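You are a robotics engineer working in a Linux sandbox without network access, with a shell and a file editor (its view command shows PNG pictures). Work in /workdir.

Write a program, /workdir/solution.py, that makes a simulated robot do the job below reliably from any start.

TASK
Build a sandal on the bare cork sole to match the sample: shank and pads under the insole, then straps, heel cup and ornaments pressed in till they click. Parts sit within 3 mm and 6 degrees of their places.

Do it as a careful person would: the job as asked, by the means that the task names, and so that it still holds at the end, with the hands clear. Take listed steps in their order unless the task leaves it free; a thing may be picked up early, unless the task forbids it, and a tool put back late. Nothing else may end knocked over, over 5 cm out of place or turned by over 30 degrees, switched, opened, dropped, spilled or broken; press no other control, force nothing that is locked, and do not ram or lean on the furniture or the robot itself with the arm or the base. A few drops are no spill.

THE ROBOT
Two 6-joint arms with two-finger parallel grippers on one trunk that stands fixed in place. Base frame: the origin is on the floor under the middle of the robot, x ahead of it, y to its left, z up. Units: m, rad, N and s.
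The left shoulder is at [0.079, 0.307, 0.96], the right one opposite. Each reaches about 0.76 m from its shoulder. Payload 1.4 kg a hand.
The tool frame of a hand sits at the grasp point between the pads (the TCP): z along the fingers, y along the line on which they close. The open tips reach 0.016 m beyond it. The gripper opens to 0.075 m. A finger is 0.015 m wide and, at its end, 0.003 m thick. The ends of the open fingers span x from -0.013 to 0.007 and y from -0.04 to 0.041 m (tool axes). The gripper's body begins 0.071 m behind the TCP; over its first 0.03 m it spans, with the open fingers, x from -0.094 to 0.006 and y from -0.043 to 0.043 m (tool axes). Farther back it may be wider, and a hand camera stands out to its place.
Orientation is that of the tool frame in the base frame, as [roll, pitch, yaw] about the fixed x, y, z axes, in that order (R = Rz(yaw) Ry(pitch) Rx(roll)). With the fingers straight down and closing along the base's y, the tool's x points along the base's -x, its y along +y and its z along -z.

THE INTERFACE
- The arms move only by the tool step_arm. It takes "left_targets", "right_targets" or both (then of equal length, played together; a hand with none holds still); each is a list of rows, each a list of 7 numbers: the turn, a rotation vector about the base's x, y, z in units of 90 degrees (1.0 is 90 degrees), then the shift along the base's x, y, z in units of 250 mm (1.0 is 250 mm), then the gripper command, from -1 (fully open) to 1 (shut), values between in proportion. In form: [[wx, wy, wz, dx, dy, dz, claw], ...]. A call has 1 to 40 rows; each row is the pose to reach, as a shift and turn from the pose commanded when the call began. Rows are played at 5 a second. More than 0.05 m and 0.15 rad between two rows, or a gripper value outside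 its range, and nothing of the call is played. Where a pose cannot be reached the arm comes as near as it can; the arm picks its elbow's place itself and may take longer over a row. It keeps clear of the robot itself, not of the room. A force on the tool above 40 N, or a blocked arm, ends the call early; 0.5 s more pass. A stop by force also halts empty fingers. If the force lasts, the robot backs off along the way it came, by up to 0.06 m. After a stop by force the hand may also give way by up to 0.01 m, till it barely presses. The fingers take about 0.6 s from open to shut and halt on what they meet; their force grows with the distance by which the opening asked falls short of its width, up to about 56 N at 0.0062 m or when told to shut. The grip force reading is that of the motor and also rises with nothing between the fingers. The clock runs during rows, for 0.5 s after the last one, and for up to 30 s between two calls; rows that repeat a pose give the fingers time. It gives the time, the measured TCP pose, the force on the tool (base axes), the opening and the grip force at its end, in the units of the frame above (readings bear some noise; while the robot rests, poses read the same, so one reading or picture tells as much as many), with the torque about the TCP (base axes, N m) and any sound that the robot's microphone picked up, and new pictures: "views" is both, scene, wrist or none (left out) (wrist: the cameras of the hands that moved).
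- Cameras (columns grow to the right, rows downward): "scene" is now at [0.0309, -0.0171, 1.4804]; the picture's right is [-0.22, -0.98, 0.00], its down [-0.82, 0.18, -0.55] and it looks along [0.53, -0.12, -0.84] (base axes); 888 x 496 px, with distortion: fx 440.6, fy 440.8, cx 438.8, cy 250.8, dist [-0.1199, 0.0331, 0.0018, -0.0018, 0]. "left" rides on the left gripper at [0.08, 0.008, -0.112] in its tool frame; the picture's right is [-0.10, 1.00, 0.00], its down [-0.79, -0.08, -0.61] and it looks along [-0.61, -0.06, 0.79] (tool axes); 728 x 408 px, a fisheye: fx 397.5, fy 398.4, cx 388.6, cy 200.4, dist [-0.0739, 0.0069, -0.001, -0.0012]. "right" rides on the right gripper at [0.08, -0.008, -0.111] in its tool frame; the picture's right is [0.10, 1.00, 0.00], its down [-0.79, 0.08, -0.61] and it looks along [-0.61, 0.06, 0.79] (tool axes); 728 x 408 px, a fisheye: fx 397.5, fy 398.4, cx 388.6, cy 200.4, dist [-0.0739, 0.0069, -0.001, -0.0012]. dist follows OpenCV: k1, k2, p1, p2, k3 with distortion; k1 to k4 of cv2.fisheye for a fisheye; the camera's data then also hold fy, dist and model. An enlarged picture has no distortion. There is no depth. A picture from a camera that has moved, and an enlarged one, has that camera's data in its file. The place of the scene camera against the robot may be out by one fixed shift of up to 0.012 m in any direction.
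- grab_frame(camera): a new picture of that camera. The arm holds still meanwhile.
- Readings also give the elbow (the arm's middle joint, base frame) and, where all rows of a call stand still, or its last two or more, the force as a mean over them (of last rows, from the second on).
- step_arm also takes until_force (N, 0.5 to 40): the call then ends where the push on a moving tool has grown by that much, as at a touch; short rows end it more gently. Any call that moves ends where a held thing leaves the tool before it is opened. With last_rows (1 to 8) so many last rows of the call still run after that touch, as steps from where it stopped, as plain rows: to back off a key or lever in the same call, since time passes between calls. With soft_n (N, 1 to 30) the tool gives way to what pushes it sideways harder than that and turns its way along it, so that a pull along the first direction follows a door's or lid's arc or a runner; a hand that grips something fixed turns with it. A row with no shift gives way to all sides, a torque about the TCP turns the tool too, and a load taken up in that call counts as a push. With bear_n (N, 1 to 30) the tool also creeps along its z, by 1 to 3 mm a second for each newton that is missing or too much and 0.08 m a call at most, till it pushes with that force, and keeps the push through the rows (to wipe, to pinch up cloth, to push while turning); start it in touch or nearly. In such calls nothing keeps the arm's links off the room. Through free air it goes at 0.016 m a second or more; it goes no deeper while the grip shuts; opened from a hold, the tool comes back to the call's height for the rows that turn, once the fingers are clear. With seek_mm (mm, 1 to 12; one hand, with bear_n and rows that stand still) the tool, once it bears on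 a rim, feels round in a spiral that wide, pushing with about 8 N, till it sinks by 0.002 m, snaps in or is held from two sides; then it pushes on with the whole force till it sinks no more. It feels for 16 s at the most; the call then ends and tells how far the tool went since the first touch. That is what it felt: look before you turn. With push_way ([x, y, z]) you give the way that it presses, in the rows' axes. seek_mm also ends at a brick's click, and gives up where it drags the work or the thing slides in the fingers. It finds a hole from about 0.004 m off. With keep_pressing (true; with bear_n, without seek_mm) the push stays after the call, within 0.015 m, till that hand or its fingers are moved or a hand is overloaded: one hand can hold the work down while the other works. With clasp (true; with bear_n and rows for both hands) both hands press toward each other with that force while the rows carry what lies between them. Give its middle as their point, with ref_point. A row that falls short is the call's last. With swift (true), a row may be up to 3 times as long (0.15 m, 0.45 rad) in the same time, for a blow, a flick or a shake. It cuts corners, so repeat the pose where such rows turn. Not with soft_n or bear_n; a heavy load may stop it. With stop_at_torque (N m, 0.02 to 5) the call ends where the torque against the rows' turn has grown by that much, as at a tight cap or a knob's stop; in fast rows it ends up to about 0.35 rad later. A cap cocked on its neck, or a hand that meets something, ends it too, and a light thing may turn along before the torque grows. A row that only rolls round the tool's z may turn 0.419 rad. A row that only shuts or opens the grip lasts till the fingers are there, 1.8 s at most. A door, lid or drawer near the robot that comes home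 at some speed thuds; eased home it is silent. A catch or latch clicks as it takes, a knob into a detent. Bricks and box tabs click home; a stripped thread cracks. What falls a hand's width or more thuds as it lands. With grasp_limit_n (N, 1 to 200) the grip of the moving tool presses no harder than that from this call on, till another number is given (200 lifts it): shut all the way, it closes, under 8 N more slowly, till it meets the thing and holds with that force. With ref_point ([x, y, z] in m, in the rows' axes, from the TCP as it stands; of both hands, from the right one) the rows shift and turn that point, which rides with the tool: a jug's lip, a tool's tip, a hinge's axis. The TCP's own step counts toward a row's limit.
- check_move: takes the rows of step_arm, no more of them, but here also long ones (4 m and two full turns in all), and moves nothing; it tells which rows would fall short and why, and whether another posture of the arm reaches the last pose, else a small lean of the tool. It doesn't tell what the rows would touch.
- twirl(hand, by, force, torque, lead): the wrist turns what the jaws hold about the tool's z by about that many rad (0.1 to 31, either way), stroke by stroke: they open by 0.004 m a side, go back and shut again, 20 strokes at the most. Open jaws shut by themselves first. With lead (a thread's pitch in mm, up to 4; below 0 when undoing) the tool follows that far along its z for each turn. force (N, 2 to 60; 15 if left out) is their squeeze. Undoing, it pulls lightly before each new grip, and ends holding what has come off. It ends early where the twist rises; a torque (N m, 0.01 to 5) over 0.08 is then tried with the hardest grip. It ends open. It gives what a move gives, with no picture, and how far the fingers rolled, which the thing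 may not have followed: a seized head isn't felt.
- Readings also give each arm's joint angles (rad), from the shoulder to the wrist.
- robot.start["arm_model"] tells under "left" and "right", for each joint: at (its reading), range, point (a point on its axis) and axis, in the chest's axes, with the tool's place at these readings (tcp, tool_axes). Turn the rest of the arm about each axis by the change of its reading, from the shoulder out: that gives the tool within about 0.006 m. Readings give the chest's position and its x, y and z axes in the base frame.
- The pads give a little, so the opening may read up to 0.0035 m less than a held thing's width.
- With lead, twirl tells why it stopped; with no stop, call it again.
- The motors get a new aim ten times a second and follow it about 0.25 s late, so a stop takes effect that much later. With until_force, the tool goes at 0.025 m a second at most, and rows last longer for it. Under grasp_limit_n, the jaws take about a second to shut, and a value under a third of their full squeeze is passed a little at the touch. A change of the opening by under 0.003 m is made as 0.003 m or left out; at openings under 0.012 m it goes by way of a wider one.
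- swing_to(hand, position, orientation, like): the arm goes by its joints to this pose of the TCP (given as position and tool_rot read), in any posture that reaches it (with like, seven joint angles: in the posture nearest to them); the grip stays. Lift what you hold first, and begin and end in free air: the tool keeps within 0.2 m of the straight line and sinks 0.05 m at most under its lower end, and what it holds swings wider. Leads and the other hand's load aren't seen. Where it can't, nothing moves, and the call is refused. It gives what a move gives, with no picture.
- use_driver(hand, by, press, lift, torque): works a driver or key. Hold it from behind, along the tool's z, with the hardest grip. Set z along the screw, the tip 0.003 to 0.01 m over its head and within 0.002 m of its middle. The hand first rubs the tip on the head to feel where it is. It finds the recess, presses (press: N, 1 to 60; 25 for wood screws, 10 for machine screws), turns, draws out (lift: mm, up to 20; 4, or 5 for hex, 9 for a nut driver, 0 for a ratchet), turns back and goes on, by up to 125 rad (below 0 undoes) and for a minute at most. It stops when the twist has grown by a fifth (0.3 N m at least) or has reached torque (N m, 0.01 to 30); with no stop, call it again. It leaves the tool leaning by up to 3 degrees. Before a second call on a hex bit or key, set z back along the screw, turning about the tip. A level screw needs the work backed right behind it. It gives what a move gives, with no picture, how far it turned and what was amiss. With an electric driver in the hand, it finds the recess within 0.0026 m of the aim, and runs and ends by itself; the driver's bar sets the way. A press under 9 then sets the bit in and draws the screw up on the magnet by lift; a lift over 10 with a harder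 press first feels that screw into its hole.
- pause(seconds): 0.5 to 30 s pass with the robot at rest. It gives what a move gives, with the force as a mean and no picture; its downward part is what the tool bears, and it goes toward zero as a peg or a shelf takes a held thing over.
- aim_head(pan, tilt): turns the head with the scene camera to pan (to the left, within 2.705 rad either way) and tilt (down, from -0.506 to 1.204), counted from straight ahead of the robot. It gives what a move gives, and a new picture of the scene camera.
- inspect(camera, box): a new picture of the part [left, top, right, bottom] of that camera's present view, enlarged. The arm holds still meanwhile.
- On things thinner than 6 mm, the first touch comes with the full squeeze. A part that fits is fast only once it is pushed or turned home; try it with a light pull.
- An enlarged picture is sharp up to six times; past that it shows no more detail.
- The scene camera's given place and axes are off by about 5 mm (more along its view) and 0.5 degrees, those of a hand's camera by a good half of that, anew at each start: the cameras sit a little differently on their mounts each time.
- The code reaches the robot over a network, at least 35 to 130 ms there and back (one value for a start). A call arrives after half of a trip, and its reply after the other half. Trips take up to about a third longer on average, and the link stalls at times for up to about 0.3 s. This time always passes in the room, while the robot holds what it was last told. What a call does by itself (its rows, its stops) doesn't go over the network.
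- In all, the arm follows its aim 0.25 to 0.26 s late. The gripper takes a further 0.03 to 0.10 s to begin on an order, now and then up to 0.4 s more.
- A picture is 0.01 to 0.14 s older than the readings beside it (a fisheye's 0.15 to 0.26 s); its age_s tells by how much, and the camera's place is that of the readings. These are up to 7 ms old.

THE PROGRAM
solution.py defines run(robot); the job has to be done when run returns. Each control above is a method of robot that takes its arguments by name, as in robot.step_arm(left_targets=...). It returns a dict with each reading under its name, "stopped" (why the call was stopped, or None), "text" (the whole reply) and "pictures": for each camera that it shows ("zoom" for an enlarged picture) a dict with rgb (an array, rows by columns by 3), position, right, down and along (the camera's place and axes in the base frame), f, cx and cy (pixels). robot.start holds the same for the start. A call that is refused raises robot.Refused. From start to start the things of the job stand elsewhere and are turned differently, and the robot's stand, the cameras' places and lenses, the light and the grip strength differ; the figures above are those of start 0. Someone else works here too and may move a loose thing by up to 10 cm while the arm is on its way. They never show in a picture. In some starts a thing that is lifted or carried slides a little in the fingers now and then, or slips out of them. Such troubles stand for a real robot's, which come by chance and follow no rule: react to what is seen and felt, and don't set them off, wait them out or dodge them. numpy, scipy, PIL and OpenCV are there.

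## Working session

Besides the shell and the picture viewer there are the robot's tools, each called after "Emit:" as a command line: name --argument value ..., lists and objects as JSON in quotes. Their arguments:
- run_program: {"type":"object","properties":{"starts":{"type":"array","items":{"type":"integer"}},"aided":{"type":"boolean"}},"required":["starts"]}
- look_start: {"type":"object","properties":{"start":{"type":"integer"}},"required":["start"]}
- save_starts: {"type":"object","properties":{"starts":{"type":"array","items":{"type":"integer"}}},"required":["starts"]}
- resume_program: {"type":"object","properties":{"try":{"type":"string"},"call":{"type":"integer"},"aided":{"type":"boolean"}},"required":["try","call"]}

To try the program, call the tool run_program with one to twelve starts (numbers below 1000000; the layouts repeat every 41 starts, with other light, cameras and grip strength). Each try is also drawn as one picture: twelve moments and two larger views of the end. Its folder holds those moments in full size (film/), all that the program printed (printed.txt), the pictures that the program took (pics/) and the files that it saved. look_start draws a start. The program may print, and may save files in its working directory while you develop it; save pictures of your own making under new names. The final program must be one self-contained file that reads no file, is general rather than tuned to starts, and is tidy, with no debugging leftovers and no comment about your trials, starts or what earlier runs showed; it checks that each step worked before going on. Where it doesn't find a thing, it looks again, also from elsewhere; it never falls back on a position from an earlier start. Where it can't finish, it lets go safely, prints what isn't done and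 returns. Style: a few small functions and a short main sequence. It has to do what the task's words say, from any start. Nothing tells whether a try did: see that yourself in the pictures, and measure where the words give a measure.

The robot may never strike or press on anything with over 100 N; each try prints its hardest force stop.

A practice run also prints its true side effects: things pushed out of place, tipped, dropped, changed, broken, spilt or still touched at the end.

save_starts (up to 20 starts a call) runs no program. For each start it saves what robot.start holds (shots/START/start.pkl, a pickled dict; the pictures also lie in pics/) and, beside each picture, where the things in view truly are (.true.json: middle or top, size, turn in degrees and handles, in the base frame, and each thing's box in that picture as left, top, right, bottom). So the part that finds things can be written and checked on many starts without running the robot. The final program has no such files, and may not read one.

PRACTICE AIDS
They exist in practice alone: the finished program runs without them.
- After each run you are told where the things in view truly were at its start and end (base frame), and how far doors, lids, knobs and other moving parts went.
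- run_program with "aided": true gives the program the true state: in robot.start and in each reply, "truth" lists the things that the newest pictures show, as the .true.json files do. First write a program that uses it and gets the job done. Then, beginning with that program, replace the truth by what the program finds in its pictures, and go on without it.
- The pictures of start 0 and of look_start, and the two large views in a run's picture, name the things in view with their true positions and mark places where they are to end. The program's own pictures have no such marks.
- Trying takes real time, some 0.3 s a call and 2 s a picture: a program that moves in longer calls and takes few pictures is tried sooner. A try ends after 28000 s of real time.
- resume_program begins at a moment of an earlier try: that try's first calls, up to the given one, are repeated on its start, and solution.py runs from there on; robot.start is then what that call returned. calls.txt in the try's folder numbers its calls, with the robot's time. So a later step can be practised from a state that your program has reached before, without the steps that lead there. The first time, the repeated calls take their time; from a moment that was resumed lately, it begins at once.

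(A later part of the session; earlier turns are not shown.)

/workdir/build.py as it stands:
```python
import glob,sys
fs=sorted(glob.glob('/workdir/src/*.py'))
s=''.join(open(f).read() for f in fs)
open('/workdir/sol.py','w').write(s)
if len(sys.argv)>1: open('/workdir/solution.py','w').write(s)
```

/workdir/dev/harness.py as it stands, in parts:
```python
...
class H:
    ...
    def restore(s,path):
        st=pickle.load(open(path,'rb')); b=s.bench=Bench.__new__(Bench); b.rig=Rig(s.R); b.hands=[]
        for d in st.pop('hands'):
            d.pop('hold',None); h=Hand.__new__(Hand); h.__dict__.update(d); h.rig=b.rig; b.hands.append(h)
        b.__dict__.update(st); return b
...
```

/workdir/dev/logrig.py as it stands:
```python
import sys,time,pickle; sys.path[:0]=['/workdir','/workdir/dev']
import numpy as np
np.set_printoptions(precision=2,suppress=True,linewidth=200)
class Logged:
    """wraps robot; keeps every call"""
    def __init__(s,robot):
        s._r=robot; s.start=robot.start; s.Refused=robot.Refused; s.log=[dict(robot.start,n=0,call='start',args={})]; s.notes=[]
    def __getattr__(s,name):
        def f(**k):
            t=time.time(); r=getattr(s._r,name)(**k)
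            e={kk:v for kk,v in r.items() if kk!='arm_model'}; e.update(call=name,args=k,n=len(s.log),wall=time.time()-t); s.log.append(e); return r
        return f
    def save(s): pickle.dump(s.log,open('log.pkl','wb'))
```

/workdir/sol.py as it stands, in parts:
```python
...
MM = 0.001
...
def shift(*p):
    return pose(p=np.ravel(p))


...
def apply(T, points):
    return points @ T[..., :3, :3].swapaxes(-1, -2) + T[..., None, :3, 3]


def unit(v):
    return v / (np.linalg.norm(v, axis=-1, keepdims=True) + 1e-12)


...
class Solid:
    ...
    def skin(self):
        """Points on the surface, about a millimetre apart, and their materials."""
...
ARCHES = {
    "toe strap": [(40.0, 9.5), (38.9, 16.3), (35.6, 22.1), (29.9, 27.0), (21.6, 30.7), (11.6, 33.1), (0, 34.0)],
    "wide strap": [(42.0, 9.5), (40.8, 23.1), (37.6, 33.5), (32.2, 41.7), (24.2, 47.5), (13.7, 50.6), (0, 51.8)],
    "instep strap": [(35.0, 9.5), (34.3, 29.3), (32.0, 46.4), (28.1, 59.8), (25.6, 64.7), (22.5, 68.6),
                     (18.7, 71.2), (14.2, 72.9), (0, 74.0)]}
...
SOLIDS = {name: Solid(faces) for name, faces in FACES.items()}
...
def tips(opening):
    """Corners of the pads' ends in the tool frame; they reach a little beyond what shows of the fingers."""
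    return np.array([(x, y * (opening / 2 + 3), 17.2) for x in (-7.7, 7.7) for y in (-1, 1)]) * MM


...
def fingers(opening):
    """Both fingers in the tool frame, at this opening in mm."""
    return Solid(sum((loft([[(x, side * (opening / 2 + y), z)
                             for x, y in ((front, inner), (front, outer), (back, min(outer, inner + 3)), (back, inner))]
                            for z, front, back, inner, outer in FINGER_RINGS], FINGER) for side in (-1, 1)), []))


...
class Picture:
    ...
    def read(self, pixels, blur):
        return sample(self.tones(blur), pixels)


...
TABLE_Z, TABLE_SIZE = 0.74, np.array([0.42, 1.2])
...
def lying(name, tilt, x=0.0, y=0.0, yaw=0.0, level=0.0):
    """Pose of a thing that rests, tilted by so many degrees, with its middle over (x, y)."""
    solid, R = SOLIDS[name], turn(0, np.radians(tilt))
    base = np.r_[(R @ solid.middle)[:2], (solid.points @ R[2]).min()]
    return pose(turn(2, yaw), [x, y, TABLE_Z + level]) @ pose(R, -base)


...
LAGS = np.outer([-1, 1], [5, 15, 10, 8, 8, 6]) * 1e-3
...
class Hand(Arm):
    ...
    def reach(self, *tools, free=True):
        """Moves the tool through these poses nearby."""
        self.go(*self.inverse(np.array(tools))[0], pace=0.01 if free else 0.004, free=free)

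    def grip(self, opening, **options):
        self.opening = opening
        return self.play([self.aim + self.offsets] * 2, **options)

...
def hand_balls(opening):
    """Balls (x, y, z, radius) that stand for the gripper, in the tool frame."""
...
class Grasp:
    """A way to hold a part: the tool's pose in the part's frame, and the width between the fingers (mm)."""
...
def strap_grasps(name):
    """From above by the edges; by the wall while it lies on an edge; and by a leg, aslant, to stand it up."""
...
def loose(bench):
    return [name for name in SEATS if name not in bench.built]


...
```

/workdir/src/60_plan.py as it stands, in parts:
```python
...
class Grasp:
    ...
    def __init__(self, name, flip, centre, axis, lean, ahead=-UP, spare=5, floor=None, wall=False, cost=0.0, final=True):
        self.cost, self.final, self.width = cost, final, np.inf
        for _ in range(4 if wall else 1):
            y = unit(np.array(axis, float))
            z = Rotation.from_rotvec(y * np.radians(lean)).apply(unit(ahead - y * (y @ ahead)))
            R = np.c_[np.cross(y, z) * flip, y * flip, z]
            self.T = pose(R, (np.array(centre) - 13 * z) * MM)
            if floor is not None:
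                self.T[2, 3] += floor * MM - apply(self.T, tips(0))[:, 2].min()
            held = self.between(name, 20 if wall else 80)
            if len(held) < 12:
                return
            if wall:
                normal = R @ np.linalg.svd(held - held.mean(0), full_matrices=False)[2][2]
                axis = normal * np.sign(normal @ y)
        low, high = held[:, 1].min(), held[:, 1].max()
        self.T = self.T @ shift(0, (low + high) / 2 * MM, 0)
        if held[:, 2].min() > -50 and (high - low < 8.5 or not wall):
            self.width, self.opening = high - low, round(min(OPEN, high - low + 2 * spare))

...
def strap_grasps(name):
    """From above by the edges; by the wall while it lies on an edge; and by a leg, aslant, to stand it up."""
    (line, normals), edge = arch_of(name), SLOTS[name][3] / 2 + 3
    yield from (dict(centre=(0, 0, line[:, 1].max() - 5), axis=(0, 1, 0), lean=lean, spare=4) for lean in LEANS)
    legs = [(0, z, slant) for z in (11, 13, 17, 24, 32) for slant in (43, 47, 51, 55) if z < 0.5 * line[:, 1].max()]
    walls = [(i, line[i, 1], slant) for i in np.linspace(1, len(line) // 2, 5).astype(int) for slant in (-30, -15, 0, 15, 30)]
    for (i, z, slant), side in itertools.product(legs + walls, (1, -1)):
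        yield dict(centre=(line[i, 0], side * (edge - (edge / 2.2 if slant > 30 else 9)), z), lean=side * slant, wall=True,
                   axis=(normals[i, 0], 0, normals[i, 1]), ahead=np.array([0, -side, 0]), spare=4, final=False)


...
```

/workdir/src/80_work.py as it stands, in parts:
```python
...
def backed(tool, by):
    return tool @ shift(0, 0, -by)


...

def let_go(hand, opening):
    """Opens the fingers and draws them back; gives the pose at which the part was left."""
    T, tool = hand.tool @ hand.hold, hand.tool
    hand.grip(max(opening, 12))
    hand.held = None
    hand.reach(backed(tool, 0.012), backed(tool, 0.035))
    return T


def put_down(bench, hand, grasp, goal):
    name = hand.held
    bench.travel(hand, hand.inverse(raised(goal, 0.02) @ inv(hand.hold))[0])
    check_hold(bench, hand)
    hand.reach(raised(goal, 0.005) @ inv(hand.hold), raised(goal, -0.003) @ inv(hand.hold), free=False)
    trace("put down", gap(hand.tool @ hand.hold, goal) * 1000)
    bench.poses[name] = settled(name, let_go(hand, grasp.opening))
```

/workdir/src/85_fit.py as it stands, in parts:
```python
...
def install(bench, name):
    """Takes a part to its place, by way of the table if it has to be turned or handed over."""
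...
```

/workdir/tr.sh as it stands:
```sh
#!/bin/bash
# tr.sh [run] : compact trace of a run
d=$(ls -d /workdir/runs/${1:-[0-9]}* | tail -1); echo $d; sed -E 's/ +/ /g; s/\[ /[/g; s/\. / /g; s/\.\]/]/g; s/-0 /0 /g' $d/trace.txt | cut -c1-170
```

View /workdir/runs/036_start1/film.png

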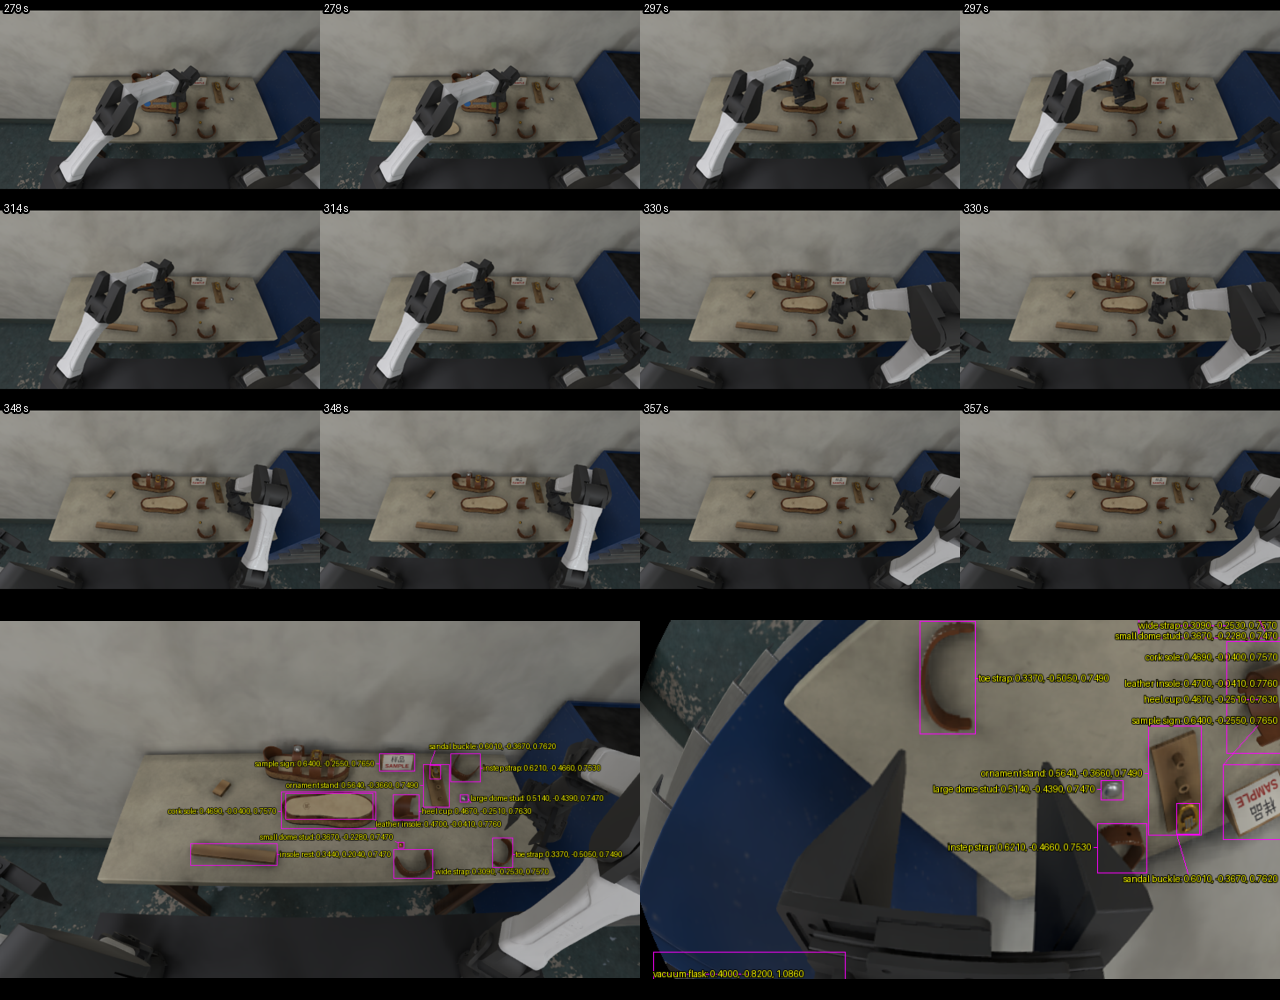

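```bash
cd /workdir; cat > /tmp/a.py <<'E'
import sys; sys.path[:0]=['/workdir','/workdir/dev']
from harness import *
from scipy.spatial import cKDTree
for name in ARCHES:
  print(name); tree=cKDTree(apply(lying(name,0),SOLIDS[name].skin[0]))
  for way in strap_grasps(name):
    if abs(way['lean'])<40 or not way.get('wall') or way['lean']<0: continue
    g=Grasp(name,-1,**way)
    if not np.isfinite(g.width): continue
    P=shift(0,0,0)@lying(name,6); P[:2,3]=lying(name,0)[:2,3]; T=P@g.T; balls=hand_balls(g.opening)
    hs=[((apply(X@g.T,balls[:,:3])[:,2]-balls[:,3]).min()-TABLE_Z)*1e3 for X in (lying(name,90),P)]
    if min(hs)<0.5: continue
    out=[]
    for op in (g.opening,g.opening+5):
      pts=apply(T,np.r_[fingers(op).skin[0][::3],tips(op)])
      for d in (-T[:3,2],unit(-T[:3,2]*[1,1,0.3])):
        out.append([tree.query(pts+d*s*MM)[0].min()*1e3 for s in (0,4,8,14)])
    print('  ',way['centre'][2],way['lean'],g.opening,np.round(hs,1),*np.round(out,1))
E
python3 /tmp/a.py
```

```text
toe strap
   11 47 14 [4.8 1.1] [0.7 0.6 0.5 0.5] [0.7 2.5 2.6 2.4] [1.9 1.9 1.9 2. ] [1.9 3.7 5.  4.5]
   11 51 15 [4.6 0.7] [1.4 1.  0.8 1.2] [1.4 2.8 2.2 1.2] [2.2 1.8 1.7 2. ] [2.2 3.8 4.8 3.4]
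   13 47 15 [4.6 1.4] [1.3 1.2 1.2 1.3] [1.3 3.  2.7 1.6] [3.  2.1 2.2 2.2] [3.  4.1 5.1 4. ]
   13 51 15 [4.4 1.9] [1.2 0.9 0.7 1.1] [1.2 2.8 2.  0.4] [2.3 1.9 1.9 2. ] [2.3 3.9 4.3 2.9]
wide strap
   11 43 12 [17.8  4.2] [2.7 2.6 2.3 2.4] [2.7 3.7 3.7 3.4] [4.7 4.5 4.3 4.1] [4.7 5.7 6.2 5.9]
   11 47 13 [17.6  4.3] [2.4 2.9 2.1 2.1] [2.4 4.1 3.8 3.5] [4.2 4.5 3.6 4.3] [4.2 5.7 6.3 5.9]
   11 51 13 [17.4  4.4] [1.6 1.5 1.6 1. ] [1.6 3.3 3.5 3. ] [3.  3.  3.3 2.8] [3.  5.1 6.1 5.5]
   11 55 14 [7.  4.5] [0.9 1.4 0.8 0.8] [0.9 2.9 3.4 2.7] [2.1 2.1 2.  1.6] [2.1 4.  6.  5.1]
   13 43 13 [17.8  5.9] [2.8 2.8 2.2 2.2] [2.8 3.9 4.  3.6] [4.9 4.3 4.1 4.7] [4.9 5.7 6.5 6. ]
   13 47 13 [17.6  6.1] [1.9 2.3 1.6 1.5] [1.9 3.8 3.7 3.2] [3.7 4.1 3.2 3.8] [3.7 5.4 6.2 5.7]
   13 51 13 [17.4  6.2] [1.4 1.1 1.2 0.7] [1.4 2.9 3.5 2.7] [2.6 2.6 2.3 2.1] [2.6 4.3 5.9 5.2]
   13 55 14 [7.  6.2] [0.7 0.3 0.2 0.3] [0.7 2.2 3.4 2.4] [1.4 1.2 1.3 1. ] [1.4 3.4 5.5 4.7]
   17 43 13 [17.7  9.4] [2.  1.9 1.2 1.1] [2.  3.4 3.9 3. ] [3.7 3.4 3.2 3.6] [3.7 4.7 6.3 5.5]
   17 47 13 [17.5  9.4] [1.6 1.7 1.3 1.2] [1.6 3.3 3.3 2.4] [2.7 3.  2.  2.8] [2.7 4.8 5.7 4.8]
   17 51 14 [17.3  9.4] [0.9 1.1 0.9 0.6] [0.9 2.4 3.3 2.3] [1.8 1.7 1.6 1.4] [1.8 3.6 5.6 4.6]
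   17 55 15 [7.  9.3] [0.4 0.4 0.4 0.4] [0.4 1.7 3.2 1.8] [1.2 0.8 1.2 0.7] [1.2 2.8 4.7 4.4]
   24 43 14 [17.4 10.9] [1.1 1.1 0.8 0.6] [1.1 2.4 3.7 2.5] [2.2 2.2 1.6 1.6] [2.2 4.  5.4 4.9]
   24 47 14 [17.3 14.9] [0.5 0.3 0.5 0.2] [0.5 1.7 3.3 1.9] [1.4 1.4 0.7 0.8] [1.4 3.1 4.7 4.4]
   24 51 15 [17.1 14.5] [0.4 0.3 0.3 0.3] [0.4 1.4 3.  1.3] [0.7 0.8 0.8 0.5] [0.7 2.2 4.6 3.7]
   24 55 16 [ 6.9 14.3] [0.3 0.2 0.2 0.2] [0.3 0.7 2.4 0.6] [0.4 0.3 0.3 0.2] [0.4 1.1 3.4 3.2]
instep strap
   11 43 11 [11.7  4.2] [3.8 3.5 3.7 3.6] [3.8 4.  3.9 3.8] [6.3 6.  6.1 6.1] [6.3 6.4 6.4 6.3]
   11 47 11 [11.5  4.4] [3.8 3.4 3.4 3.4] [3.8 3.8 3.9 3.8] [6.3 6.  5.9 5.9] [6.3 6.3 6.3 6.3]
   11 51 11 [11.4  4.7] [3.9 3.6 3.3 3.4] [3.9 3.6 3.8 3.7] [6.4 6.1 5.8 5.8] [6.4 6.2 6.3 6.2]
   11 55 12 [0.8 4.9] [4.3 4.4 4.1 3.6] [4.3 4.2 4.1 3.9] [6.8 6.7 6.5 6. ] [6.8 6.7 6.6 6.4]
   13 43 11 [11.7  6.2] [3.7 3.4 3.5 3.4] [3.7 3.9 3.9 4. ] [6.2 5.9 5.9 6. ] [6.2 6.2 6.4 6.3]
   13 47 11 [11.5  6.4] [3.7 3.4 3.4 3.4] [3.7 3.7 3.8 3.8] [6.3 6.  5.9 5.9] [6.3 6.1 6.3 6.2]
   13 51 12 [11.4  6.6] [4.3 4.2 4.1 3.8] [4.3 4.3 4.1 4.1] [6.8 6.8 6.6 6.3] [6.8 6.7 6.7 6.5]
   13 55 12 [0.8 6.8] [4.2 4.2 4.  3.5] [4.2 4.2 4.  3.9] [6.7 6.6 6.4 5.9] [6.7 6.7 6.6 6.4]
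   17 43 12 [11.7 10. ] [4.4 4.1 3.9 3.9] [4.4 4.3 4.2 4.1] [6.8 6.6 6.3 6.3] [6.8 6.7 6.7 6.6]
   17 47 12 [11.5 10.2] [4.3 4.2 3.7 3.8] [4.3 4.3 4.2 4. ] [6.8 6.6 6.2 6.2] [6.8 6.8 6.7 6.5]
   17 51 12 [11.4 10.4] [4.4 4.  3.9 3.5] [4.4 4.2 4.1 3.9] [6.7 6.5 6.3 6.1] [6.7 6.7 6.6 6.4]
   17 55 12 [ 0.8 10.7] [3.9 3.9 3.6 3.3] [3.9 4.2 4.  3.7] [6.2 6.2 6.1 5.7] [6.2 6.7 6.5 6.2]
   24 43 12 [11.7 16.6] [4.2 4.  3.7 3.7] [4.2 4.2 4.1 3.8] [6.7 6.5 6.1 6. ] [6.7 6.7 6.5 6.2]
   24 47 12 [11.5 16.8] [4.3 3.9 3.7 3.6] [4.3 4.2 3.9 3.6] [6.5 6.2 6.  5.8] [6.5 6.7 6.4 6. ]
   24 51 12 [11.4 17.1] [3.9 3.7 3.6 3.1] [3.9 4.1 3.8 3.4] [6.  6.1 6.  5.6] [6.  6.6 6.3 5.9]
   24 55 12 [ 0.8 17.3] [3.1 3.1 3.1 3.1] [3.1 4.  3.7 3.2] [5.4 5.4 5.3 5.1] [5.4 6.5 6.1 5.7]
   32 43 12 [11.7 24.1] [3.9 3.6 3.4 3.5] [3.9 4.2 3.8 3.2] [6.1 5.9 5.6 5.4] [6.1 6.6 6.3 5.7]
   32 47 12 [11.5 24.3] [3.7 3.3 3.2 2.8] [3.7 4.  3.6 2.9] [5.9 5.8 5.6 5.2] [5.9 6.5 6.1 5.4]
   32 51 12 [11.3 24.5] [3.  3.2 2.7 2.3] [3.  4.  3.4 2.7] [5.1 5.1 5.  4.7] [5.1 6.4 5.9 5.1]
   32 55 12 [ 0.8 24.8] [2.2 1.9 2.3 1.9] [2.2 3.6 3.3 2.6] [3.8 3.5 3.6 3.5] [3.8 5.5 5.8 4.9]
```

```bash
cd /workdir && python3 - <<'E'
p='src/60_plan.py'; s=open(p).read()
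s=s.replace('''        self.T = self.T @ shift(0, (low + high) / 2 * MM, 0)
''','''        self.T, self.away = self.T @ shift(0, (low + high) / 2 * MM, 0), unit(-z - 2 * ahead) @ R
''')
s=s.replace("ahead=np.array([0, -side, 0]), spare=4, final=False)","ahead=np.array([0, -side, 0]), spare=7, final=False)")
open(p,'w').write(s)
p='src/80_work.py'; s=open(p).read()
s=s.replace('''def let_go(hand, opening):''','''def let_go(hand, grasp):''')
s=s.replace('''    hand.grip(max(opening, 12))
    hand.held = None
    hand.reach(backed(tool, 0.012), backed(tool, 0.035))
''','''    hand.grip(max(grasp.opening, 12))
    hand.held = None
    hand.reach(tool @ shift(0.008 * grasp.away), tool @ shift(0.025 * grasp.away))
''')
s=s.replace("let_go(hand, grasp.opening)","let_go(hand, grasp)")
open(p,'w').write(s)
p='src/85_fit.py'; s=open(p).read()
s=s.replace("let_go(hand, grasp.opening)","let_go(hand, grasp)")
open(p,'w').write(s)
E
python3 build.py; cat > solution.py <<'E'
import sys; sys.path[:0]=['/workdir','/workdir/dev']
from harness import *
def run(robot):
    h=H(robot)
    try:
        b=h.restore('/workdir/runs/016_start1/state48.pkl')
        for x in b.hands: x.held=x.seen=x.range=None; x.lags=LAGS
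        for name in loose(b)[4:]: install(b,name)
    finally: h.R.save()
E
```

```text
(no output)
```

Emit:
resume_program --try "016_start1" --call 48 --aided true

```text
start 1: the program crashed; ended at 513 s after 286 calls; force stops 0; side effects: sd wide is still touched; picture: runs/037_start1/film.png
truly, at the start (base frame, m): cork sole middle [0.469, -0.041, 0.757], turned -180.0 degrees; shoe shank middle [0.551, 0.269, 0.755], turned 153.0 degrees; heel pad middle [0.648, 0.252, 0.744], turned 70.0 degrees; forefoot pad middle [0.463, 0.159, 0.744], turned -9.0 degrees; leather insole middle [0.344, 0.203, 0.756], turned 174.0 degrees; heel cup middle [0.467, -0.251, 0.763], turned 175.0 degrees; toe strap middle [0.341, -0.083, 0.749], turned 13.0 degrees; wide strap middle [0.309, -0.253, 0.757], turned -78.0 degrees; instep strap middle [0.621, -0.466, 0.753], turned -133.0 degrees; small dome stud middle [0.367, -0.228, 0.747], turned -10.0 degrees; sandal buckle middle [0.601, -0.367, 0.762], turned 178.0 degrees; large dome stud middle [0.514, -0.439, 0.747], turned -109.0 degrees; insole rest middle [0.344, 0.204, 0.747], turned -96.0 degrees; vacuum flask middle [0.4, -0.82, 1.086], turned 0.0 degrees; ornament stand middle [0.564, -0.366, 0.749], turned -92.0 degrees; shank block middle [0.551, 0.269, 0.746], turned -117.0 degrees
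truly, at the end (base frame, m): cork sole middle [0.469, -0.041, 0.757], turned 180.0 degrees; shoe shank middle [0.551, 0.269, 0.755], turned 153.0 degrees; heel pad middle [0.648, 0.252, 0.744], turned 70.0 degrees; forefoot pad middle [0.463, 0.159, 0.744], turned -9.0 degrees; leather insole middle [0.344, 0.203, 0.756], turned 174.0 degrees; heel cup middle [0.467, -0.251, 0.763], turned 175.0 degrees; toe strap middle [0.467, -0.115, 0.782], turned 0.0 degrees; wide strap middle [0.473, -0.07, 0.804], turned -180.0 degrees; instep strap middle [0.621, -0.466, 0.753], turned -133.0 degrees; small dome stud middle [0.367, -0.228, 0.747], turned -10.0 degrees; sandal buckle middle [0.601, -0.367, 0.762], turned 178.0 degrees; large dome stud middle [0.514, -0.439, 0.747], turned -109.0 degrees; finished sandal middle [0.614, 0.021, 0.795], turned 174.0 degrees; sample sign middle [0.64, -0.255, 0.765], turned -90.0 degrees; insole rest middle [0.344, 0.204, 0.747], turned -96.0 degrees; ornament stand middle [0.564, -0.366, 0.749], turned -92.0 degrees
Traceback (most recent call last):
  File "solution.py", line 8, in run
    for name in loose(b)[4:]: install(b,name)
                              ~~~~~~~^^^^^^^^
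  File "/workdir/sol.py", line 1658, in install
    fit_in(bench, hand, grasp, inv(plan.seats[0]) @ goal)
    ~~~~~~^^^^^^^^^^^^^^^^^^^^^^^^^^^^^^^^^^^^^^^^^^^^^^^
  File "/workdir/sol.py", line 1636, in fit_in
    name, mouth = hand.held, set_in(bench, hand, twin)
                             ~~~~~~^^^^^^^^^^^^^^^^^^^
  File "/workdir/sol.py", line 1556, in set_in
    raise Trouble(f"the {name} does not go in")
sol.Trouble: the wide strap does not go in
```

```bash
cd /workdir && ./tr.sh | grep -v "sole . q 0.[89].* n [3-9]"
```

```text
/workdir/runs/037_start1
[3] toe strap r q 0.98 n 357 [-3.3 7.8 -1.3 0.2 -0.3 -3.1]
[3] sole r q 0.88 n 192 [-1.4 3.5 -1 0.2 0.2 0 ]
[5] toe strap r q 0.95 n 376 [-4 -1.9 2.7 0 0.8 1.1]
[6] at grasp [-1.5 0.9 1.4 -4.1 0.8 -1.3]
[7] at grasp [-0.2 0.3 1.6 0.5 -3.9 3.2]
[8] at grasp [1.1 0.5 0.8 1.5 -4.1 -1.1]
[9] gripped toe strap 4.8 6.707528546805619 30.3
[11] hold toe strap r q 0.81 n 317 [-2.3 5.1 -2.6 -1.9 0.9 6.5]
[13] hold toe strap r q 0.87 n 313 [-0.2 0.7 3.8 0.3 -1.2 -0.8]
[14] put down [-0.3 2.2 1.8 7.1 11.3 2.2]
[19] toe strap r q 0.99 n 333 [1 -0.2 -1.4 -0.6 0.9 -0.1]
[21] toe strap r q 0.98 n 342 [-0.4 0.8 1.6 0.2 0.3 0.1]
[22] at grasp [1.9 -0.7 0.8 -2.8 -6 2.8]
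[23] gripped toe strap 17.6 17.9000009999801 31.3
[25] hold toe strap r q 0.97 n 286 [0.6 0.7 0.4 1.2 -0.9 0.2]
[27] hold toe strap r q 0.90 n 312 [-0.3 0 0.3 -0.1 0.4 0 ]
[27] aim [1.8 -4 -13 -0.2 -0.4 0 ] miss 7.0 tilt 1.3 TRUE [-0.6 4.2 12.3] yaw 0.0 tilt 1
[29] hold toe strap r q 0.90 n 310 [-0.2 -0.1 0.2 -0.1 0 0 ]
[29] aim [-0.6 -2 -4.7 -0.1 0.4 -0.2] miss 1.8 tilt 0.5 TRUE [1.4 2.2 3.3] yaw 0.0 tilt 2
[31] hold toe strap r q 0.91 n 311 [0 0 0.1 0 0.3 0 ]
[31] aim [-1.6 -0.5 -4.8 0.3 0.3 0 ] miss 0.5 tilt 0.6 TRUE [2.4 1.2 3.3] yaw 0.0 tilt 2
[32] landed [0.5 0.3 1.8 -0.5 0.1 0 ]
[34] down [2 0.4 1.2 -0.4 -0.2 0.1] TRUE [2.4 1.2 0.3] yaw 0.0 tilt 0
[37] hold toe strap r q 0.85 n 312 [-1 0 0 0 1.3 -0.1]
[37] aim [1.1 0.5 -2.8 0.6 -1.5 -0.1] miss 2.4 tilt 1.5 TRUE [0.4 0.2 1.3] yaw 0.0 tilt 1
[39] hold toe strap r q 0.81 n 311 [0.1 -0.2 -0.1 -0.1 0.4 -0.2]
[39] aim [-3.1 -1.1 -4.4 -0.2 0.4 0.3] miss 1.6 tilt 0.4 TRUE [2.4 1.2 3.3] yaw 0.0 tilt 2
[41] hold toe strap r q 0.86 n 310 [0 0.1 0 0 -0.4 0.1]
[41] aim [-0.2 -1.2 -4.4 -0.3 0.2 -0.4] miss 1.9 tilt 0.1 TRUE [1.4 1.2 3.3] yaw 1.0 tilt 1
[43] hold toe strap r q 0.90 n 287 [0.3 -0.2 0.5 -0.1 -1.1 -0.2]
[43] aim [-3.9 -1.3 -5.1 -0.2 2.1 0.3] miss 2.2 tilt 1.1 TRUE [4.4 2.2 3.3] yaw 0.0 tilt 2
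[45] hold toe strap r q 0.84 n 308 [-0.5 -0.1 -0.5 -0.1 1.2 0 ]
[45] aim [-1.5 -0.4 -4.7 0.1 0.4 0.2] miss 0.7 tilt 0.3 TRUE [2.4 1.2 3.3] yaw 0.0 tilt 2
[46] landed [-0.1 0 1.8 -0.3 0 -0.2]
[48] down [0.4 0 1.9 -0.2 -0.1 0 ] TRUE [1.4 0.2 0.3] yaw 0.0 tilt 1
[51] hold toe strap r q 0.91 n 283 [0.4 0 0.5 0 -1.2 0 ]
[51] aim [-2.9 0.2 -5.5 0.2 1.8 0.1] miss 1.4 tilt 1.0 TRUE [3.4 0.2 3.3] yaw 0.0 tilt 2
[53] hold toe strap r q 0.82 n 305 [0 0 0.1 0.1 -0.1 0 ]
[53] aim [-2 -2.3 -5.7 -0.5 1.7 -0.1] miss 1.4 tilt 1.1 TRUE [2.4 3.2 4.3] yaw 0.0 tilt 2
[55] hold toe strap r q 0.86 n 309 [-0.4 0 -0.7 -0.1 1.4 0 ]
[55] aim [-0.7 -0.7 -5 0 0.2 0 ] miss 1.3 tilt 0.3 TRUE [1.4 1.2 4.3] yaw 0.0 tilt 1
[57] hold toe strap r q 0.92 n 284 [0.4 0 0.6 0.1 -1.2 0 ]
[57] aim [-2.7 -1.3 -5.6 -0.2 1.7 0 ] miss 0.6 tilt 0.9 TRUE [3.4 2.2 4.3] yaw 0.0 tilt 2
[58] landed [1.6 1.2 2.3 -0.1 -1.1 0 ]
[60] down [2.1 1 2.1 -0.2 -0.7 0 ] TRUE [3.4 1.2 0.3] yaw 0.0 tilt 1
[63] hold toe strap r q 0.82 n 306 [0 -0.1 0.1 0 -0.1 -0.1]
[63] aim [-3.6 -0.3 -6.6 0.1 2.1 0.1] miss 1.3 tilt 1.1 TRUE [2.4 0.2 4.3] yaw 0.0 tilt 2
[65] hold toe strap r q 0.83 n 305 [0 0 -0.1 0 0 0.1]
[65] aim [-2.3 -0.1 -6.5 0.1 1.8 0 ] miss 1.0 tilt 1.0 TRUE [2.4 1.2 5.3] yaw 0.0 tilt 2
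[67] hold toe strap r q 0.82 n 305 [0 0 0 0 0.1 0 ]
[67] aim [-3.7 -1.7 -6.6 -0.3 2 0 ] miss 1.3 tilt 1.0 TRUE [4.4 2.2 5.3] yaw 0.0 tilt 2
[69] hold toe strap r q 0.80 n 304 [0 -0.1 0 0 -0.1 -0.1]
[69] aim [-3.5 -0.9 -6.6 -0.1 2.1 0.4] miss 1.2 tilt 1.0 TRUE [4.4 1.2 5.3] yaw 0.0 tilt 2
[71] hold toe strap r q 0.81 n 306 [0 0 0.1 0 -0.1 0 ]
[71] aim [-1.6 -1.6 -6.7 -0.3 1.7 -0.2] miss 1.2 tilt 1.1 TRUE [2.4 2.2 5.3] yaw 1.0 tilt 2
[73] hold toe strap r q 0.82 n 305 [0 0 0 0 0.1 0 ]
[73] aim [-1.9 -1.9 -6.8 -0.3 1.7 0 ] miss 1.1 tilt 1.0 TRUE [2.4 2.2 5.3] yaw 0.0 tilt 2
[74] landed [0.4 1.6 2.3 0 -1.1 0.1]
[76] down [-0.4 -0.3 -0.7 -0.4 -0.5 0 ] TRUE [-0.6 0.2 -4.7] yaw 0.0 tilt 0
[79] hold toe strap r q 0.77 n 307 [-0.5 -0.1 -0.5 -0.1 1.4 -0.1]
[79] aim [-0.5 -3.1 -5.7 -0.1 0.2 -0.1] miss 2.9 tilt 0.8 TRUE [1.4 4.2 4.3] yaw 1.0 tilt 1
[81] hold toe strap r q 0.90 n 283 [0.5 0.1 0.5 0.1 -1.3 0.1]
[81] aim [-2.7 -0.4 -6.2 0.6 1.9 -0.1] miss 0.7 tilt 1.3 TRUE [3.4 1.2 4.3] yaw 0.0 tilt 2
[83] hold toe strap r q 0.86 n 309 [-0.3 0 -0.5 0 1.5 0 ]
[83] aim [-1.8 -1 -5.2 -0.3 -0.7 0 ] miss 0.3 tilt 1.3 TRUE [2.4 1.2 4.3] yaw 0.0 tilt 1
[85] hold toe strap r q 0.88 n 282 [0.3 -0.2 0.5 -0.2 -1.4 -0.2]
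[85] aim [-2.8 -0.4 -4 0 2.1 0.2] miss 1.3 tilt 1.3 TRUE [2.4 0.2 2.3] yaw 0.0 tilt 2
[87] hold toe strap r q 0.78 n 306 [-0.3 0.1 -0.2 0 0.6 0.1]
[87] aim [-0.6 -0.3 -3.8 0 1 -0.2] miss 1.1 tilt 0.8 TRUE [1.4 1.2 2.3] yaw 1.0 tilt 2
[89] hold toe strap r q 0.81 n 305 [-0.1 0 -0.3 -0.1 0.5 0 ]
[89] aim [-1 -0.5 -3.7 0 0.6 0.1] miss 0.5 tilt 0.3 TRUE [2.4 1.2 2.3] yaw 0.0 tilt 2
[90] landed [0.4 -0.3 1.7 -0.1 -0.3 -0.1]
[92] down [0.5 0.3 1.9 -0.1 -0.3 -0.1] TRUE [1.4 1.2 0.3] yaw 0.0 tilt 1
[95] hold toe strap r q 0.77 n 305 [0.2 0.1 0.5 0.1 -0.9 0.1]
[95] aim [-2 -1 -4.2 -0.2 1.4 0 ] miss 0.5 tilt 0.9 TRUE [2.4 1.2 2.3] yaw 0.0 tilt 2
[96] landed [0.9 0.6 2 0.1 -1.1 0 ]
[98] down [1.6 0.7 2.3 0 -0.9 0 ] TRUE [2.4 1.2 0.3] yaw 0.0 tilt 1
[101] hold toe strap r q 0.83 n 306 [0.1 0 0.1 0 -0.2 0 ]
[101] aim [-2.5 -1.2 -6.1 -0.3 1.9 -0.1] miss 0.3 tilt 1.1 TRUE [2.4 1.2 4.3] yaw 0.0 tilt 2
[103] hold toe strap r q 0.83 n 306 [-0.1 0 0 0 0 0 ]
[103] aim [-2.3 -1.2 -4.2 -0.3 0.6 0 ] miss 0.8 tilt 0.1 TRUE [3.4 1.2 2.3] yaw 0.0 tilt 1
[105] hold toe strap r q 0.87 n 307 [-0.3 0.1 -0.5 0 1.1 0.1]
[105] aim [-0.5 -0.7 -3.7 -0.2 -0.7 0 ] miss 1.0 tilt 1.0 TRUE [1.4 1.2 2.3] yaw 0.0 tilt 0
[107] hold toe strap r q 0.82 n 307 [0.3 -0.1 0.4 -0.1 -0.9 -0.1]
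[107] aim [-2.1 0 -4.2 0.1 0.5 0.2] miss 0.9 tilt 0.2 TRUE [3.4 0.2 2.3] yaw 0.0 tilt 0
[109] hold toe strap r q 0.88 n 306 [-0.4 0.1 -0.5 0.1 1.2 0.2]
[109] aim [-1.4 -0.9 -3.8 -0.3 -0.8 -0.1] miss 0.3 tilt 1.2 TRUE [1.4 1.2 2.3] yaw 0.0 tilt 0
[110] landed [1.4 1.4 1.4 0.3 0.9 0.3]
[112] down [0.9 0.6 1.2 0.5 0.3 0.2] TRUE [1.4 1.2 0.3] yaw 0.0 tilt 1
[115] hold toe strap r q 0.82 n 308 [0 -0.1 0.6 -0.1 -0.6 -0.2]
[115] aim [-1.5 -0.4 -4.5 -0.2 -0.2 0.1] miss 0.6 tilt 0.7 TRUE [2.4 1.2 2.3] yaw 0.0 tilt 1
[116] landed [-1.3 -0.9 -3.4 -0.1 1.1 -0.2]
[118] down [-1 -0.6 -6.2 0.1 0.6 -0.1] TRUE [0.4 0.2 -7.7] yaw 0.0 tilt 1
[119] pressed 12 [-1.8 -0.6 -8.4 -0.1 0.5 0 ] [-0.2, -0.9, 11.8] TRUE [0.4 0.2 -8.7] yaw 0.0 tilt 0
[120] pressed 20 [-1.9 -1 -9.8 -0.2 0.6 0 ] [0.5, 0.2, 19.8] TRUE [0.4 0.2 -8.7] yaw 0.0 tilt 0
[121] pressed 28 [-5.1 -1.5 -13.6 -0.2 1.1 0.1] [-0.2, 0.2, 26.9] TRUE [0.4 0.2 -9.7] yaw 0.0 tilt 0
[125] home 0.76221928665786
[125] part toe strap r q 0.76 n 309 [-0.9 0 1 0.1 0.1 0.2]
[125] unseated 0.3070733986698148
[125] BUILT toe strap TRUE [0.4 0.2 -0.2] yaw 0.0 tilt 0
[125] CHECKPOINT toe strap t 283.8 wall 159
[127] wide strap r q 0.85 n 411 [-9.4 4.2 -2 -0.2 0.1 -0.9]
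[127] heel cup r q 0.93 n 380 [-12.7 0.2 -1 -1 3.1 -0.6]
[127] small stud r q 0.78 n 371 [-10.5 3.1 -0.3 0 0 -0.4]
[129] wide strap r q 0.75 n 429 [0.1 0.4 0.6 0 0.1 -0.4]
[130] at grasp [1.8 0.3 0.9 -0.4 -7.3 -5.1]
[131] gripped wide strap 2.5999999999999996 3.99044590477407 30.8
[133] hold wide strap r q 0.85 n 374 [0.4 0.2 0.4 0.2 -0.2 0.4]
[135] hold wide strap r q 0.89 n 391 [-0.2 -0.1 0.1 -0.1 0 -0.6]
[136] put down [1.2 -0.8 -0.4 -3.5 -5 -3.4]
[140] wide strap r q 0.94 n 293 [1.6 -2.2 -1.1 -0.4 0.1 -0.8]
[142] wide strap r q 0.95 n 283 [-2 -1.4 0.3 -0.1 0.4 -0.6]
[143] at grasp [1.6 0.3 0.7 -0.1 -6.9 -1.3]
[144] gripped wide strap 3.2 4.70684334602281 30.8
[146] hold wide strap r q 0.91 n 281 [-0.5 0.1 0.8 -0.4 -0.1 -0.9]
[149] hold wide strap r q 0.94 n 281 [0 0.3 0.1 0.1 0 0.3]
[150] put down [-1 1.4 0.9 3.9 4.8 10.3]
[155] wide strap r q 0.97 n 275 [1.1 -5.6 -1.5 -0.4 0.3 0 ]
[155] heel cup r q 0.90 n 313 [-0.4 -1.9 -1.6 -1.3 1.6 -1.3]
[157] wide strap r q 0.85 n 305 [-0.4 0.9 0.8 0.1 0.5 0.1]
[158] at grasp [1.1 -0.3 0.8 -3.4 -6.9 -1.9]
[159] gripped wide strap 33.599999999999994 33.900001999962086 30.9
[161] hold wide strap r q 0.97 n 276 [-0.2 -0.6 0.3 -0.4 0.8 0 ]
[163] hold wide strap r q 0.72 n 286 [-0.6 -0.3 0.5 -0.1 1 -0.3]
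[163] aim [1.4 -0.9 -13.5 -0.1 -1 0.1] miss 6.3 tilt 1.5 TRUE [-0.6 1.1 12.4] yaw 0.0 tilt 1
[165] hold wide strap r q 0.72 n 286 [-0.6 -0.1 0.4 0.1 0.9 0 ]
[165] aim [-0.6 -1.4 -3.6 -0.2 -0.5 -0.1] miss 1.1 tilt 0.8 TRUE [1.4 1.1 2.4] yaw 0.0 tilt 3
[167] hold wide strap r q 0.80 n 283 [0.2 0.1 0 0 -0.3 0.1]
[167] aim [-1.2 -1.5 -3.7 -0.2 -0.2 0 ] miss 0.8 tilt 0.6 TRUE [1.4 2.1 2.4] yaw 0.0 tilt 3
[168] landed [0.1 1.3 3.1 0.1 0.4 0 ]
[170] down [1 1 2.7 0.1 0.1 0 ] TRUE [1.4 1.1 1.4] yaw 0.0 tilt 2
[173] hold wide strap r q 0.79 n 260 [-1.3 0 0.1 0.1 1.5 0 ]
[173] aim [1.6 -0.8 -3.5 -0.2 -1.9 0 ] miss 2.9 tilt 1.7 TRUE [0.4 1.1 2.4] yaw 0.0 tilt 1
[175] hold wide strap r q 0.84 n 257 [0 -0.2 0 -0.2 0 -0.1]
[175] aim [-0.4 -1.7 -4.3 -0.2 0.4 -0.1] miss 1.5 tilt 0.3 TRUE [0.4 2.1 2.4] yaw 0.0 tilt 4
[177] hold wide strap r q 0.79 n 259 [0 -0.1 0 -0.1 0 -0.1]
[177] aim [-0.7 -1.5 -4.5 0 0.5 0.1] miss 1.2 tilt 0.5 TRUE [1.4 2.1 2.4] yaw 0.0 tilt 4
[179] hold wide strap r q 0.79 n 255 [0.1 0 0 0 -0.1 0 ]
[179] aim [-1.1 -1 -4.5 0.1 0.6 0.1] miss 0.6 tilt 0.5 TRUE [1.4 1.1 3.4] yaw 0.0 tilt 4
[180] landed [1.5 1.1 4 -0.1 -0.6 -0.2]
[182] down [1.5 1.3 4.3 -0.1 -0.6 -0.1] TRUE [1.4 2.1 2.4] yaw 0.0 tilt 4
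[185] hold wide strap r q 0.79 n 255 [-0.1 0 0 0 0.1 0 ]
[185] aim [-1.5 -1.2 -4.4 0.1 0.6 0.2] miss 0.5 tilt 0.5 TRUE [2.4 2.1 2.4] yaw 0.0 tilt 4
[186] landed [1.5 1.4 4.1 -0.2 -0.5 -0.2]
[188] down [1.8 1.6 4.2 -0.1 -0.6 -0.1] TRUE [2.4 2.1 2.4] yaw 0.0 tilt 4
[191] hold wide strap r q 0.79 n 258 [-0.1 0 0 0 0.1 0 ]
[191] aim [-1.7 -1.8 -4.5 0.3 0.7 0.1] miss 1.0 tilt 0.8 TRUE [2.4 2.1 3.4] yaw 0.0 tilt 4
[193] hold wide strap r q 0.80 n 258 [0 -0.1 0 -0.1 0 -0.1]
[193] aim [-1.8 -1.4 -4.5 0.4 0.8 0.1] miss 0.6 tilt 0.9 TRUE [2.4 2.1 3.4] yaw 0.0 tilt 4
[194] landed [1.6 1 3.7 -0.5 -0.6 -0.1]
[196] down [3 1.4 3.2 -0.1 -0.9 -0.2] TRUE [2.4 2.1 1.4] yaw 0.0 tilt 3
[199] hold wide strap r q 0.74 n 286 [-1 0.1 -0.1 0.1 0.9 0.1]
[199] aim [-3.8 -1 -5.3 0.4 0.4 0.1] miss 2.0 tilt 0.9 TRUE [3.4 1.1 3.4] yaw 0.0 tilt 3
[201] hold wide strap r q 0.80 n 286 [-0.2 0.1 0.2 0.2 0.4 0.1]
[201] aim [-0.9 0.1 -5.2 0.5 -0.6 -0.1] miss 1.5 tilt 1.1 TRUE [1.4 0.1 3.4] yaw 0.0 tilt 2
[203] hold wide strap r q 0.75 n 283 [0.2 0 -0.2 0 -0.4 0 ]
[203] aim [-1.6 -1.8 -3.9 -0.4 0.8 0.1] miss 1.2 tilt 0.3 TRUE [1.4 2.1 2.4] yaw 0.0 tilt 3
[205] hold wide strap r q 0.73 n 287 [-0.4 0 0.3 0 0.6 0.1]
[205] aim [0.4 0.4 -4.1 0 -0.1 -0.2] miss 2.4 tilt 0.2 TRUE [0.4 0.1 2.4] yaw 0.0 tilt 3
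[207] hold wide strap r q 0.74 n 283 [0.5 -0.1 -0.3 -0.2 -0.6 -0.1]
[207] aim [-2.8 -1.1 -4.1 -0.1 1.1 0 ] miss 1.3 tilt 0.4 TRUE [2.4 1.1 2.4] yaw 0.0 tilt 4
[209] hold wide strap r q 0.74 n 285 [-0.2 0 0.1 0.1 0.3 0 ]
[209] aim [-0.6 -1.1 -4.1 -0.2 0.4 0 ] miss 1.0 tilt 0.1 TRUE [1.4 1.1 2.4] yaw 0.0 tilt 3
[210] landed [1.2 1.9 3.4 0.3 -0.5 0.1]
[212] down [1.6 1.7 3.7 0.4 -0.5 0 ] TRUE [2.4 2.1 2.4] yaw 0.0 tilt 3
[215] hold wide strap r q 0.71 n 283 [0.2 0 -0.1 0 -0.2 0 ]
[215] aim [-1.2 -1.2 -5 -0.2 0.6 0.2] miss 0.8 tilt 0.2 TRUE [1.4 2.1 3.4] yaw 0.0 tilt 3
[217] hold wide strap r q 0.76 n 283 [-0.1 0 0 0 0 0 ]
[217] aim [-3.1 -0.5 -5.1 0 1 0.2] miss 1.5 tilt 0.2 TRUE [3.4 1.1 3.4] yaw 0.0 tilt 4
[219] hold wide strap r q 0.73 n 283 [0 0 0 0 0 -0]
[219] aim [-1.6 -1.4 -4.9 -0.3 0.6 -0.2] miss 0.6 tilt 0.2 TRUE [1.4 2.1 3.4] yaw 0.0 tilt 3
[220] landed [1.1 1 2.9 0 -0.2 0.1]
[222] down [1.7 1.3 2.8 0.2 -0.4 0.1] TRUE [1.4 2.1 1.4] yaw 0.0 tilt 2
[225] hold wide strap r q 0.83 n 286 [-0.9 0.1 0.2 0.1 0.9 0.1]
[225] aim [-0.4 -1 -3.1 -0.2 -0.6 -0.2] miss 1.0 tilt 0.8 TRUE [1.4 1.1 1.4] yaw 0.0 tilt 2
[227] hold wide strap r q 0.71 n 285 [-0.3 -0.1 0.2 -0.1 0.3 -0.1]
[227] aim [-0.2 -0.9 -3.3 -0.1 -0.9 -0.1] miss 1.1 tilt 1.0 TRUE [1.4 1.1 1.4] yaw 0.0 tilt 2
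[229] hold wide strap r q 0.84 n 285 [0.3 0.1 -0.2 0 -0.3 0 ]
[229] aim [-0.7 -0.9 -3.2 -0.2 -0.5 -0.1] miss 0.6 tilt 0.8 TRUE [1.4 1.1 1.4] yaw 0.0 tilt 2
[230] landed [0.4 1.2 2.8 0.2 0.6 0.2]
[232] down [3.5 0.9 1.4 0.4 -0.6 0.1] TRUE [2.4 1.1 0.4] yaw 0.0 tilt 1
[235] hold wide strap r q 0.67 n 286 [-2.6 0.1 0.1 0.1 2.7 0 ]
[235] aim [0.7 -1.9 -4.4 -0.6 -2.9 -0.1] miss 2.6 tilt 2.9 TRUE [1.4 2.1 3.4] yaw 0.0 tilt 1
[237] hold wide strap r q 0.72 n 287 [-0.1 0 0.1 -0.1 0.1 0.1]
[237] aim [-2.8 0.4 -4.6 0 0.7 0.1] miss 1.8 tilt 0.1 TRUE [3.4 0.1 3.4] yaw 0.0 tilt 3
[239] hold wide strap r q 0.75 n 285 [0.2 0 -0.1 0 -0.2 -0.1]
[239] aim [-1.7 -0.6 -4.4 -0.3 0.6 0.1] miss 0.4 tilt 0.1 TRUE [1.4 1.1 3.4] yaw 0.0 tilt 3
[240] landed [1.1 0.7 2.9 0.1 -0.4 0 ]
[242] down [1.1 0.4 2.9 0.2 -0.3 -0.1] TRUE [1.4 1.1 1.4] yaw 0.0 tilt 2
[245] hold wide strap r q 0.69 n 287 [-0.2 0 0 0 0.2 0 ]
[245] aim [-1 -0.5 -4.1 -0.2 0.2 0.2] miss 0.7 tilt 0.1 TRUE [1.4 1.1 2.4] yaw 0.0 tilt 3
[247] hold wide strap r q 0.74 n 287 [0 0 0 0 0 0]
[247] aim [-0.8 -0.6 -4.1 -0.3 0.2 -0.1] miss 0.7 tilt 0.2 TRUE [1.4 1.1 2.4] yaw 0.0 tilt 2
[249] hold wide strap r q 0.73 n 285 [0 -0.1 0.1 0 0 -0.1]
[249] aim [-2.1 -0.3 -4.3 -0.2 0.4 0.1] miss 0.8 tilt 0.2 TRUE [2.4 1.1 3.4] yaw 0.0 tilt 3
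[250] landed [1.5 0.3 3 0.1 -0.3 -0.1]
[252] down [1.8 0.3 3 0.2 -0.3 -0.1] TRUE [2.4 1.1 1.4] yaw 0.0 tilt 3
[255] hold wide strap r q 0.71 n 286 [-0.1 0 0 0 0.1 0 ]
[255] aim [-1.6 -0.2 -4.8 -0.3 0.4 0.1] miss 0.8 tilt 0.2 TRUE [2.4 1.1 3.4] yaw 0.0 tilt 3
[257] hold wide strap r q 0.68 n 287 [0 0.1 -0.1 0 0 0.1]
[257] aim [-2.7 -1.1 -5 -0.4 0.6 -0.1] miss 1.0 tilt 0.2 TRUE [3.4 1.1 3.4] yaw 0.0 tilt 3
[259] hold wide strap r q 0.70 n 287 [0 0 0.1 0 0 0 ]
[259] aim [-1.5 -1.4 -4.8 -0.6 0.3 0.1] miss 0.6 tilt 0.2 TRUE [2.4 2.1 3.4] yaw 0.0 tilt 3
[260] landed [1 0.9 2.7 0.5 -0.1 -0.1]
[262] down [0.9 1.2 2.8 0.5 -0.1 -0.1] TRUE [1.4 1.1 1.4] yaw 0.0 tilt 2
[265] hold wide strap r q 0.80 n 258 [-0.3 0.1 0.2 0.1 0.2 0.1]
[265] aim [-0.3 -0.1 -3.4 -0.3 -0.2 0.1] miss 1.2 tilt 0.4 TRUE [1.4 0.1 1.4] yaw 0.0 tilt 2
[267] hold wide strap r q 0.80 n 257 [0 0 -0.1 0 0 0 ]
[267] aim [-0.9 -0.3 -3.4 -0.3 0 -0.1] miss 0.5 tilt 0.4 TRUE [1.4 1.1 2.4] yaw 0.0 tilt 2
[268] landed [1.1 0.3 2.8 0.2 0 0.1]
[270] down [1.7 0.5 2.6 0.5 -0.3 0.1] TRUE [2.4 1.1 1.4] yaw 0.0 tilt 2
[273] hold wide strap r q 0.76 n 257 [-0.6 0 0 0 0.6 -0.1]
[273] aim [-0.9 -0.4 -3.6 -0.4 -0.7 0 ] miss 0.5 tilt 1.1 TRUE [2.4 1.1 2.4] yaw 0.0 tilt 1
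[275] hold wide strap r q 0.73 n 258 [0 0 -0.2 -0.1 0.1 0 ]
[275] aim [-2.3 -0.2 -5.6 -0.5 0.8 0.3] miss 1.1 tilt 0.3 TRUE [2.4 0.1 4.4] yaw 0.0 tilt 3
[277] hold wide strap r q 0.75 n 253 [-0.1 0 -0.1 0 0.2 0.1]
[277] aim [-2.7 -0.6 -5.6 -0.5 0.7 0.2] miss 0.9 tilt 0.3 TRUE [2.4 1.1 4.4] yaw 0.0 tilt 3
[279] hold wide strap r q 0.77 n 257 [0.1 0 0.1 0.1 -0.2 -0.1]
[279] aim [-1.6 -2.2 -5.9 -1 0.5 0 ] miss 1.2 tilt 0.3 TRUE [2.4 2.1 4.4] yaw 0.0 tilt 3
[281] hold wide strap r q 0.75 n 256 [0 0 -0.1 0 0.1 0.1]
[281] aim [-2.2 -1.3 -5.6 -0.7 0.7 0 ] miss 0.4 tilt 0.3 TRUE [2.4 1.1 4.4] yaw 0.0 tilt 3
[282] landed [0.8 1 1.9 0.5 -0.2 0 ]
[284] down [0.9 0.8 2.8 0.6 -0.1 0 ] TRUE [1.4 1.1 1.4] yaw 0.0 tilt 3
```

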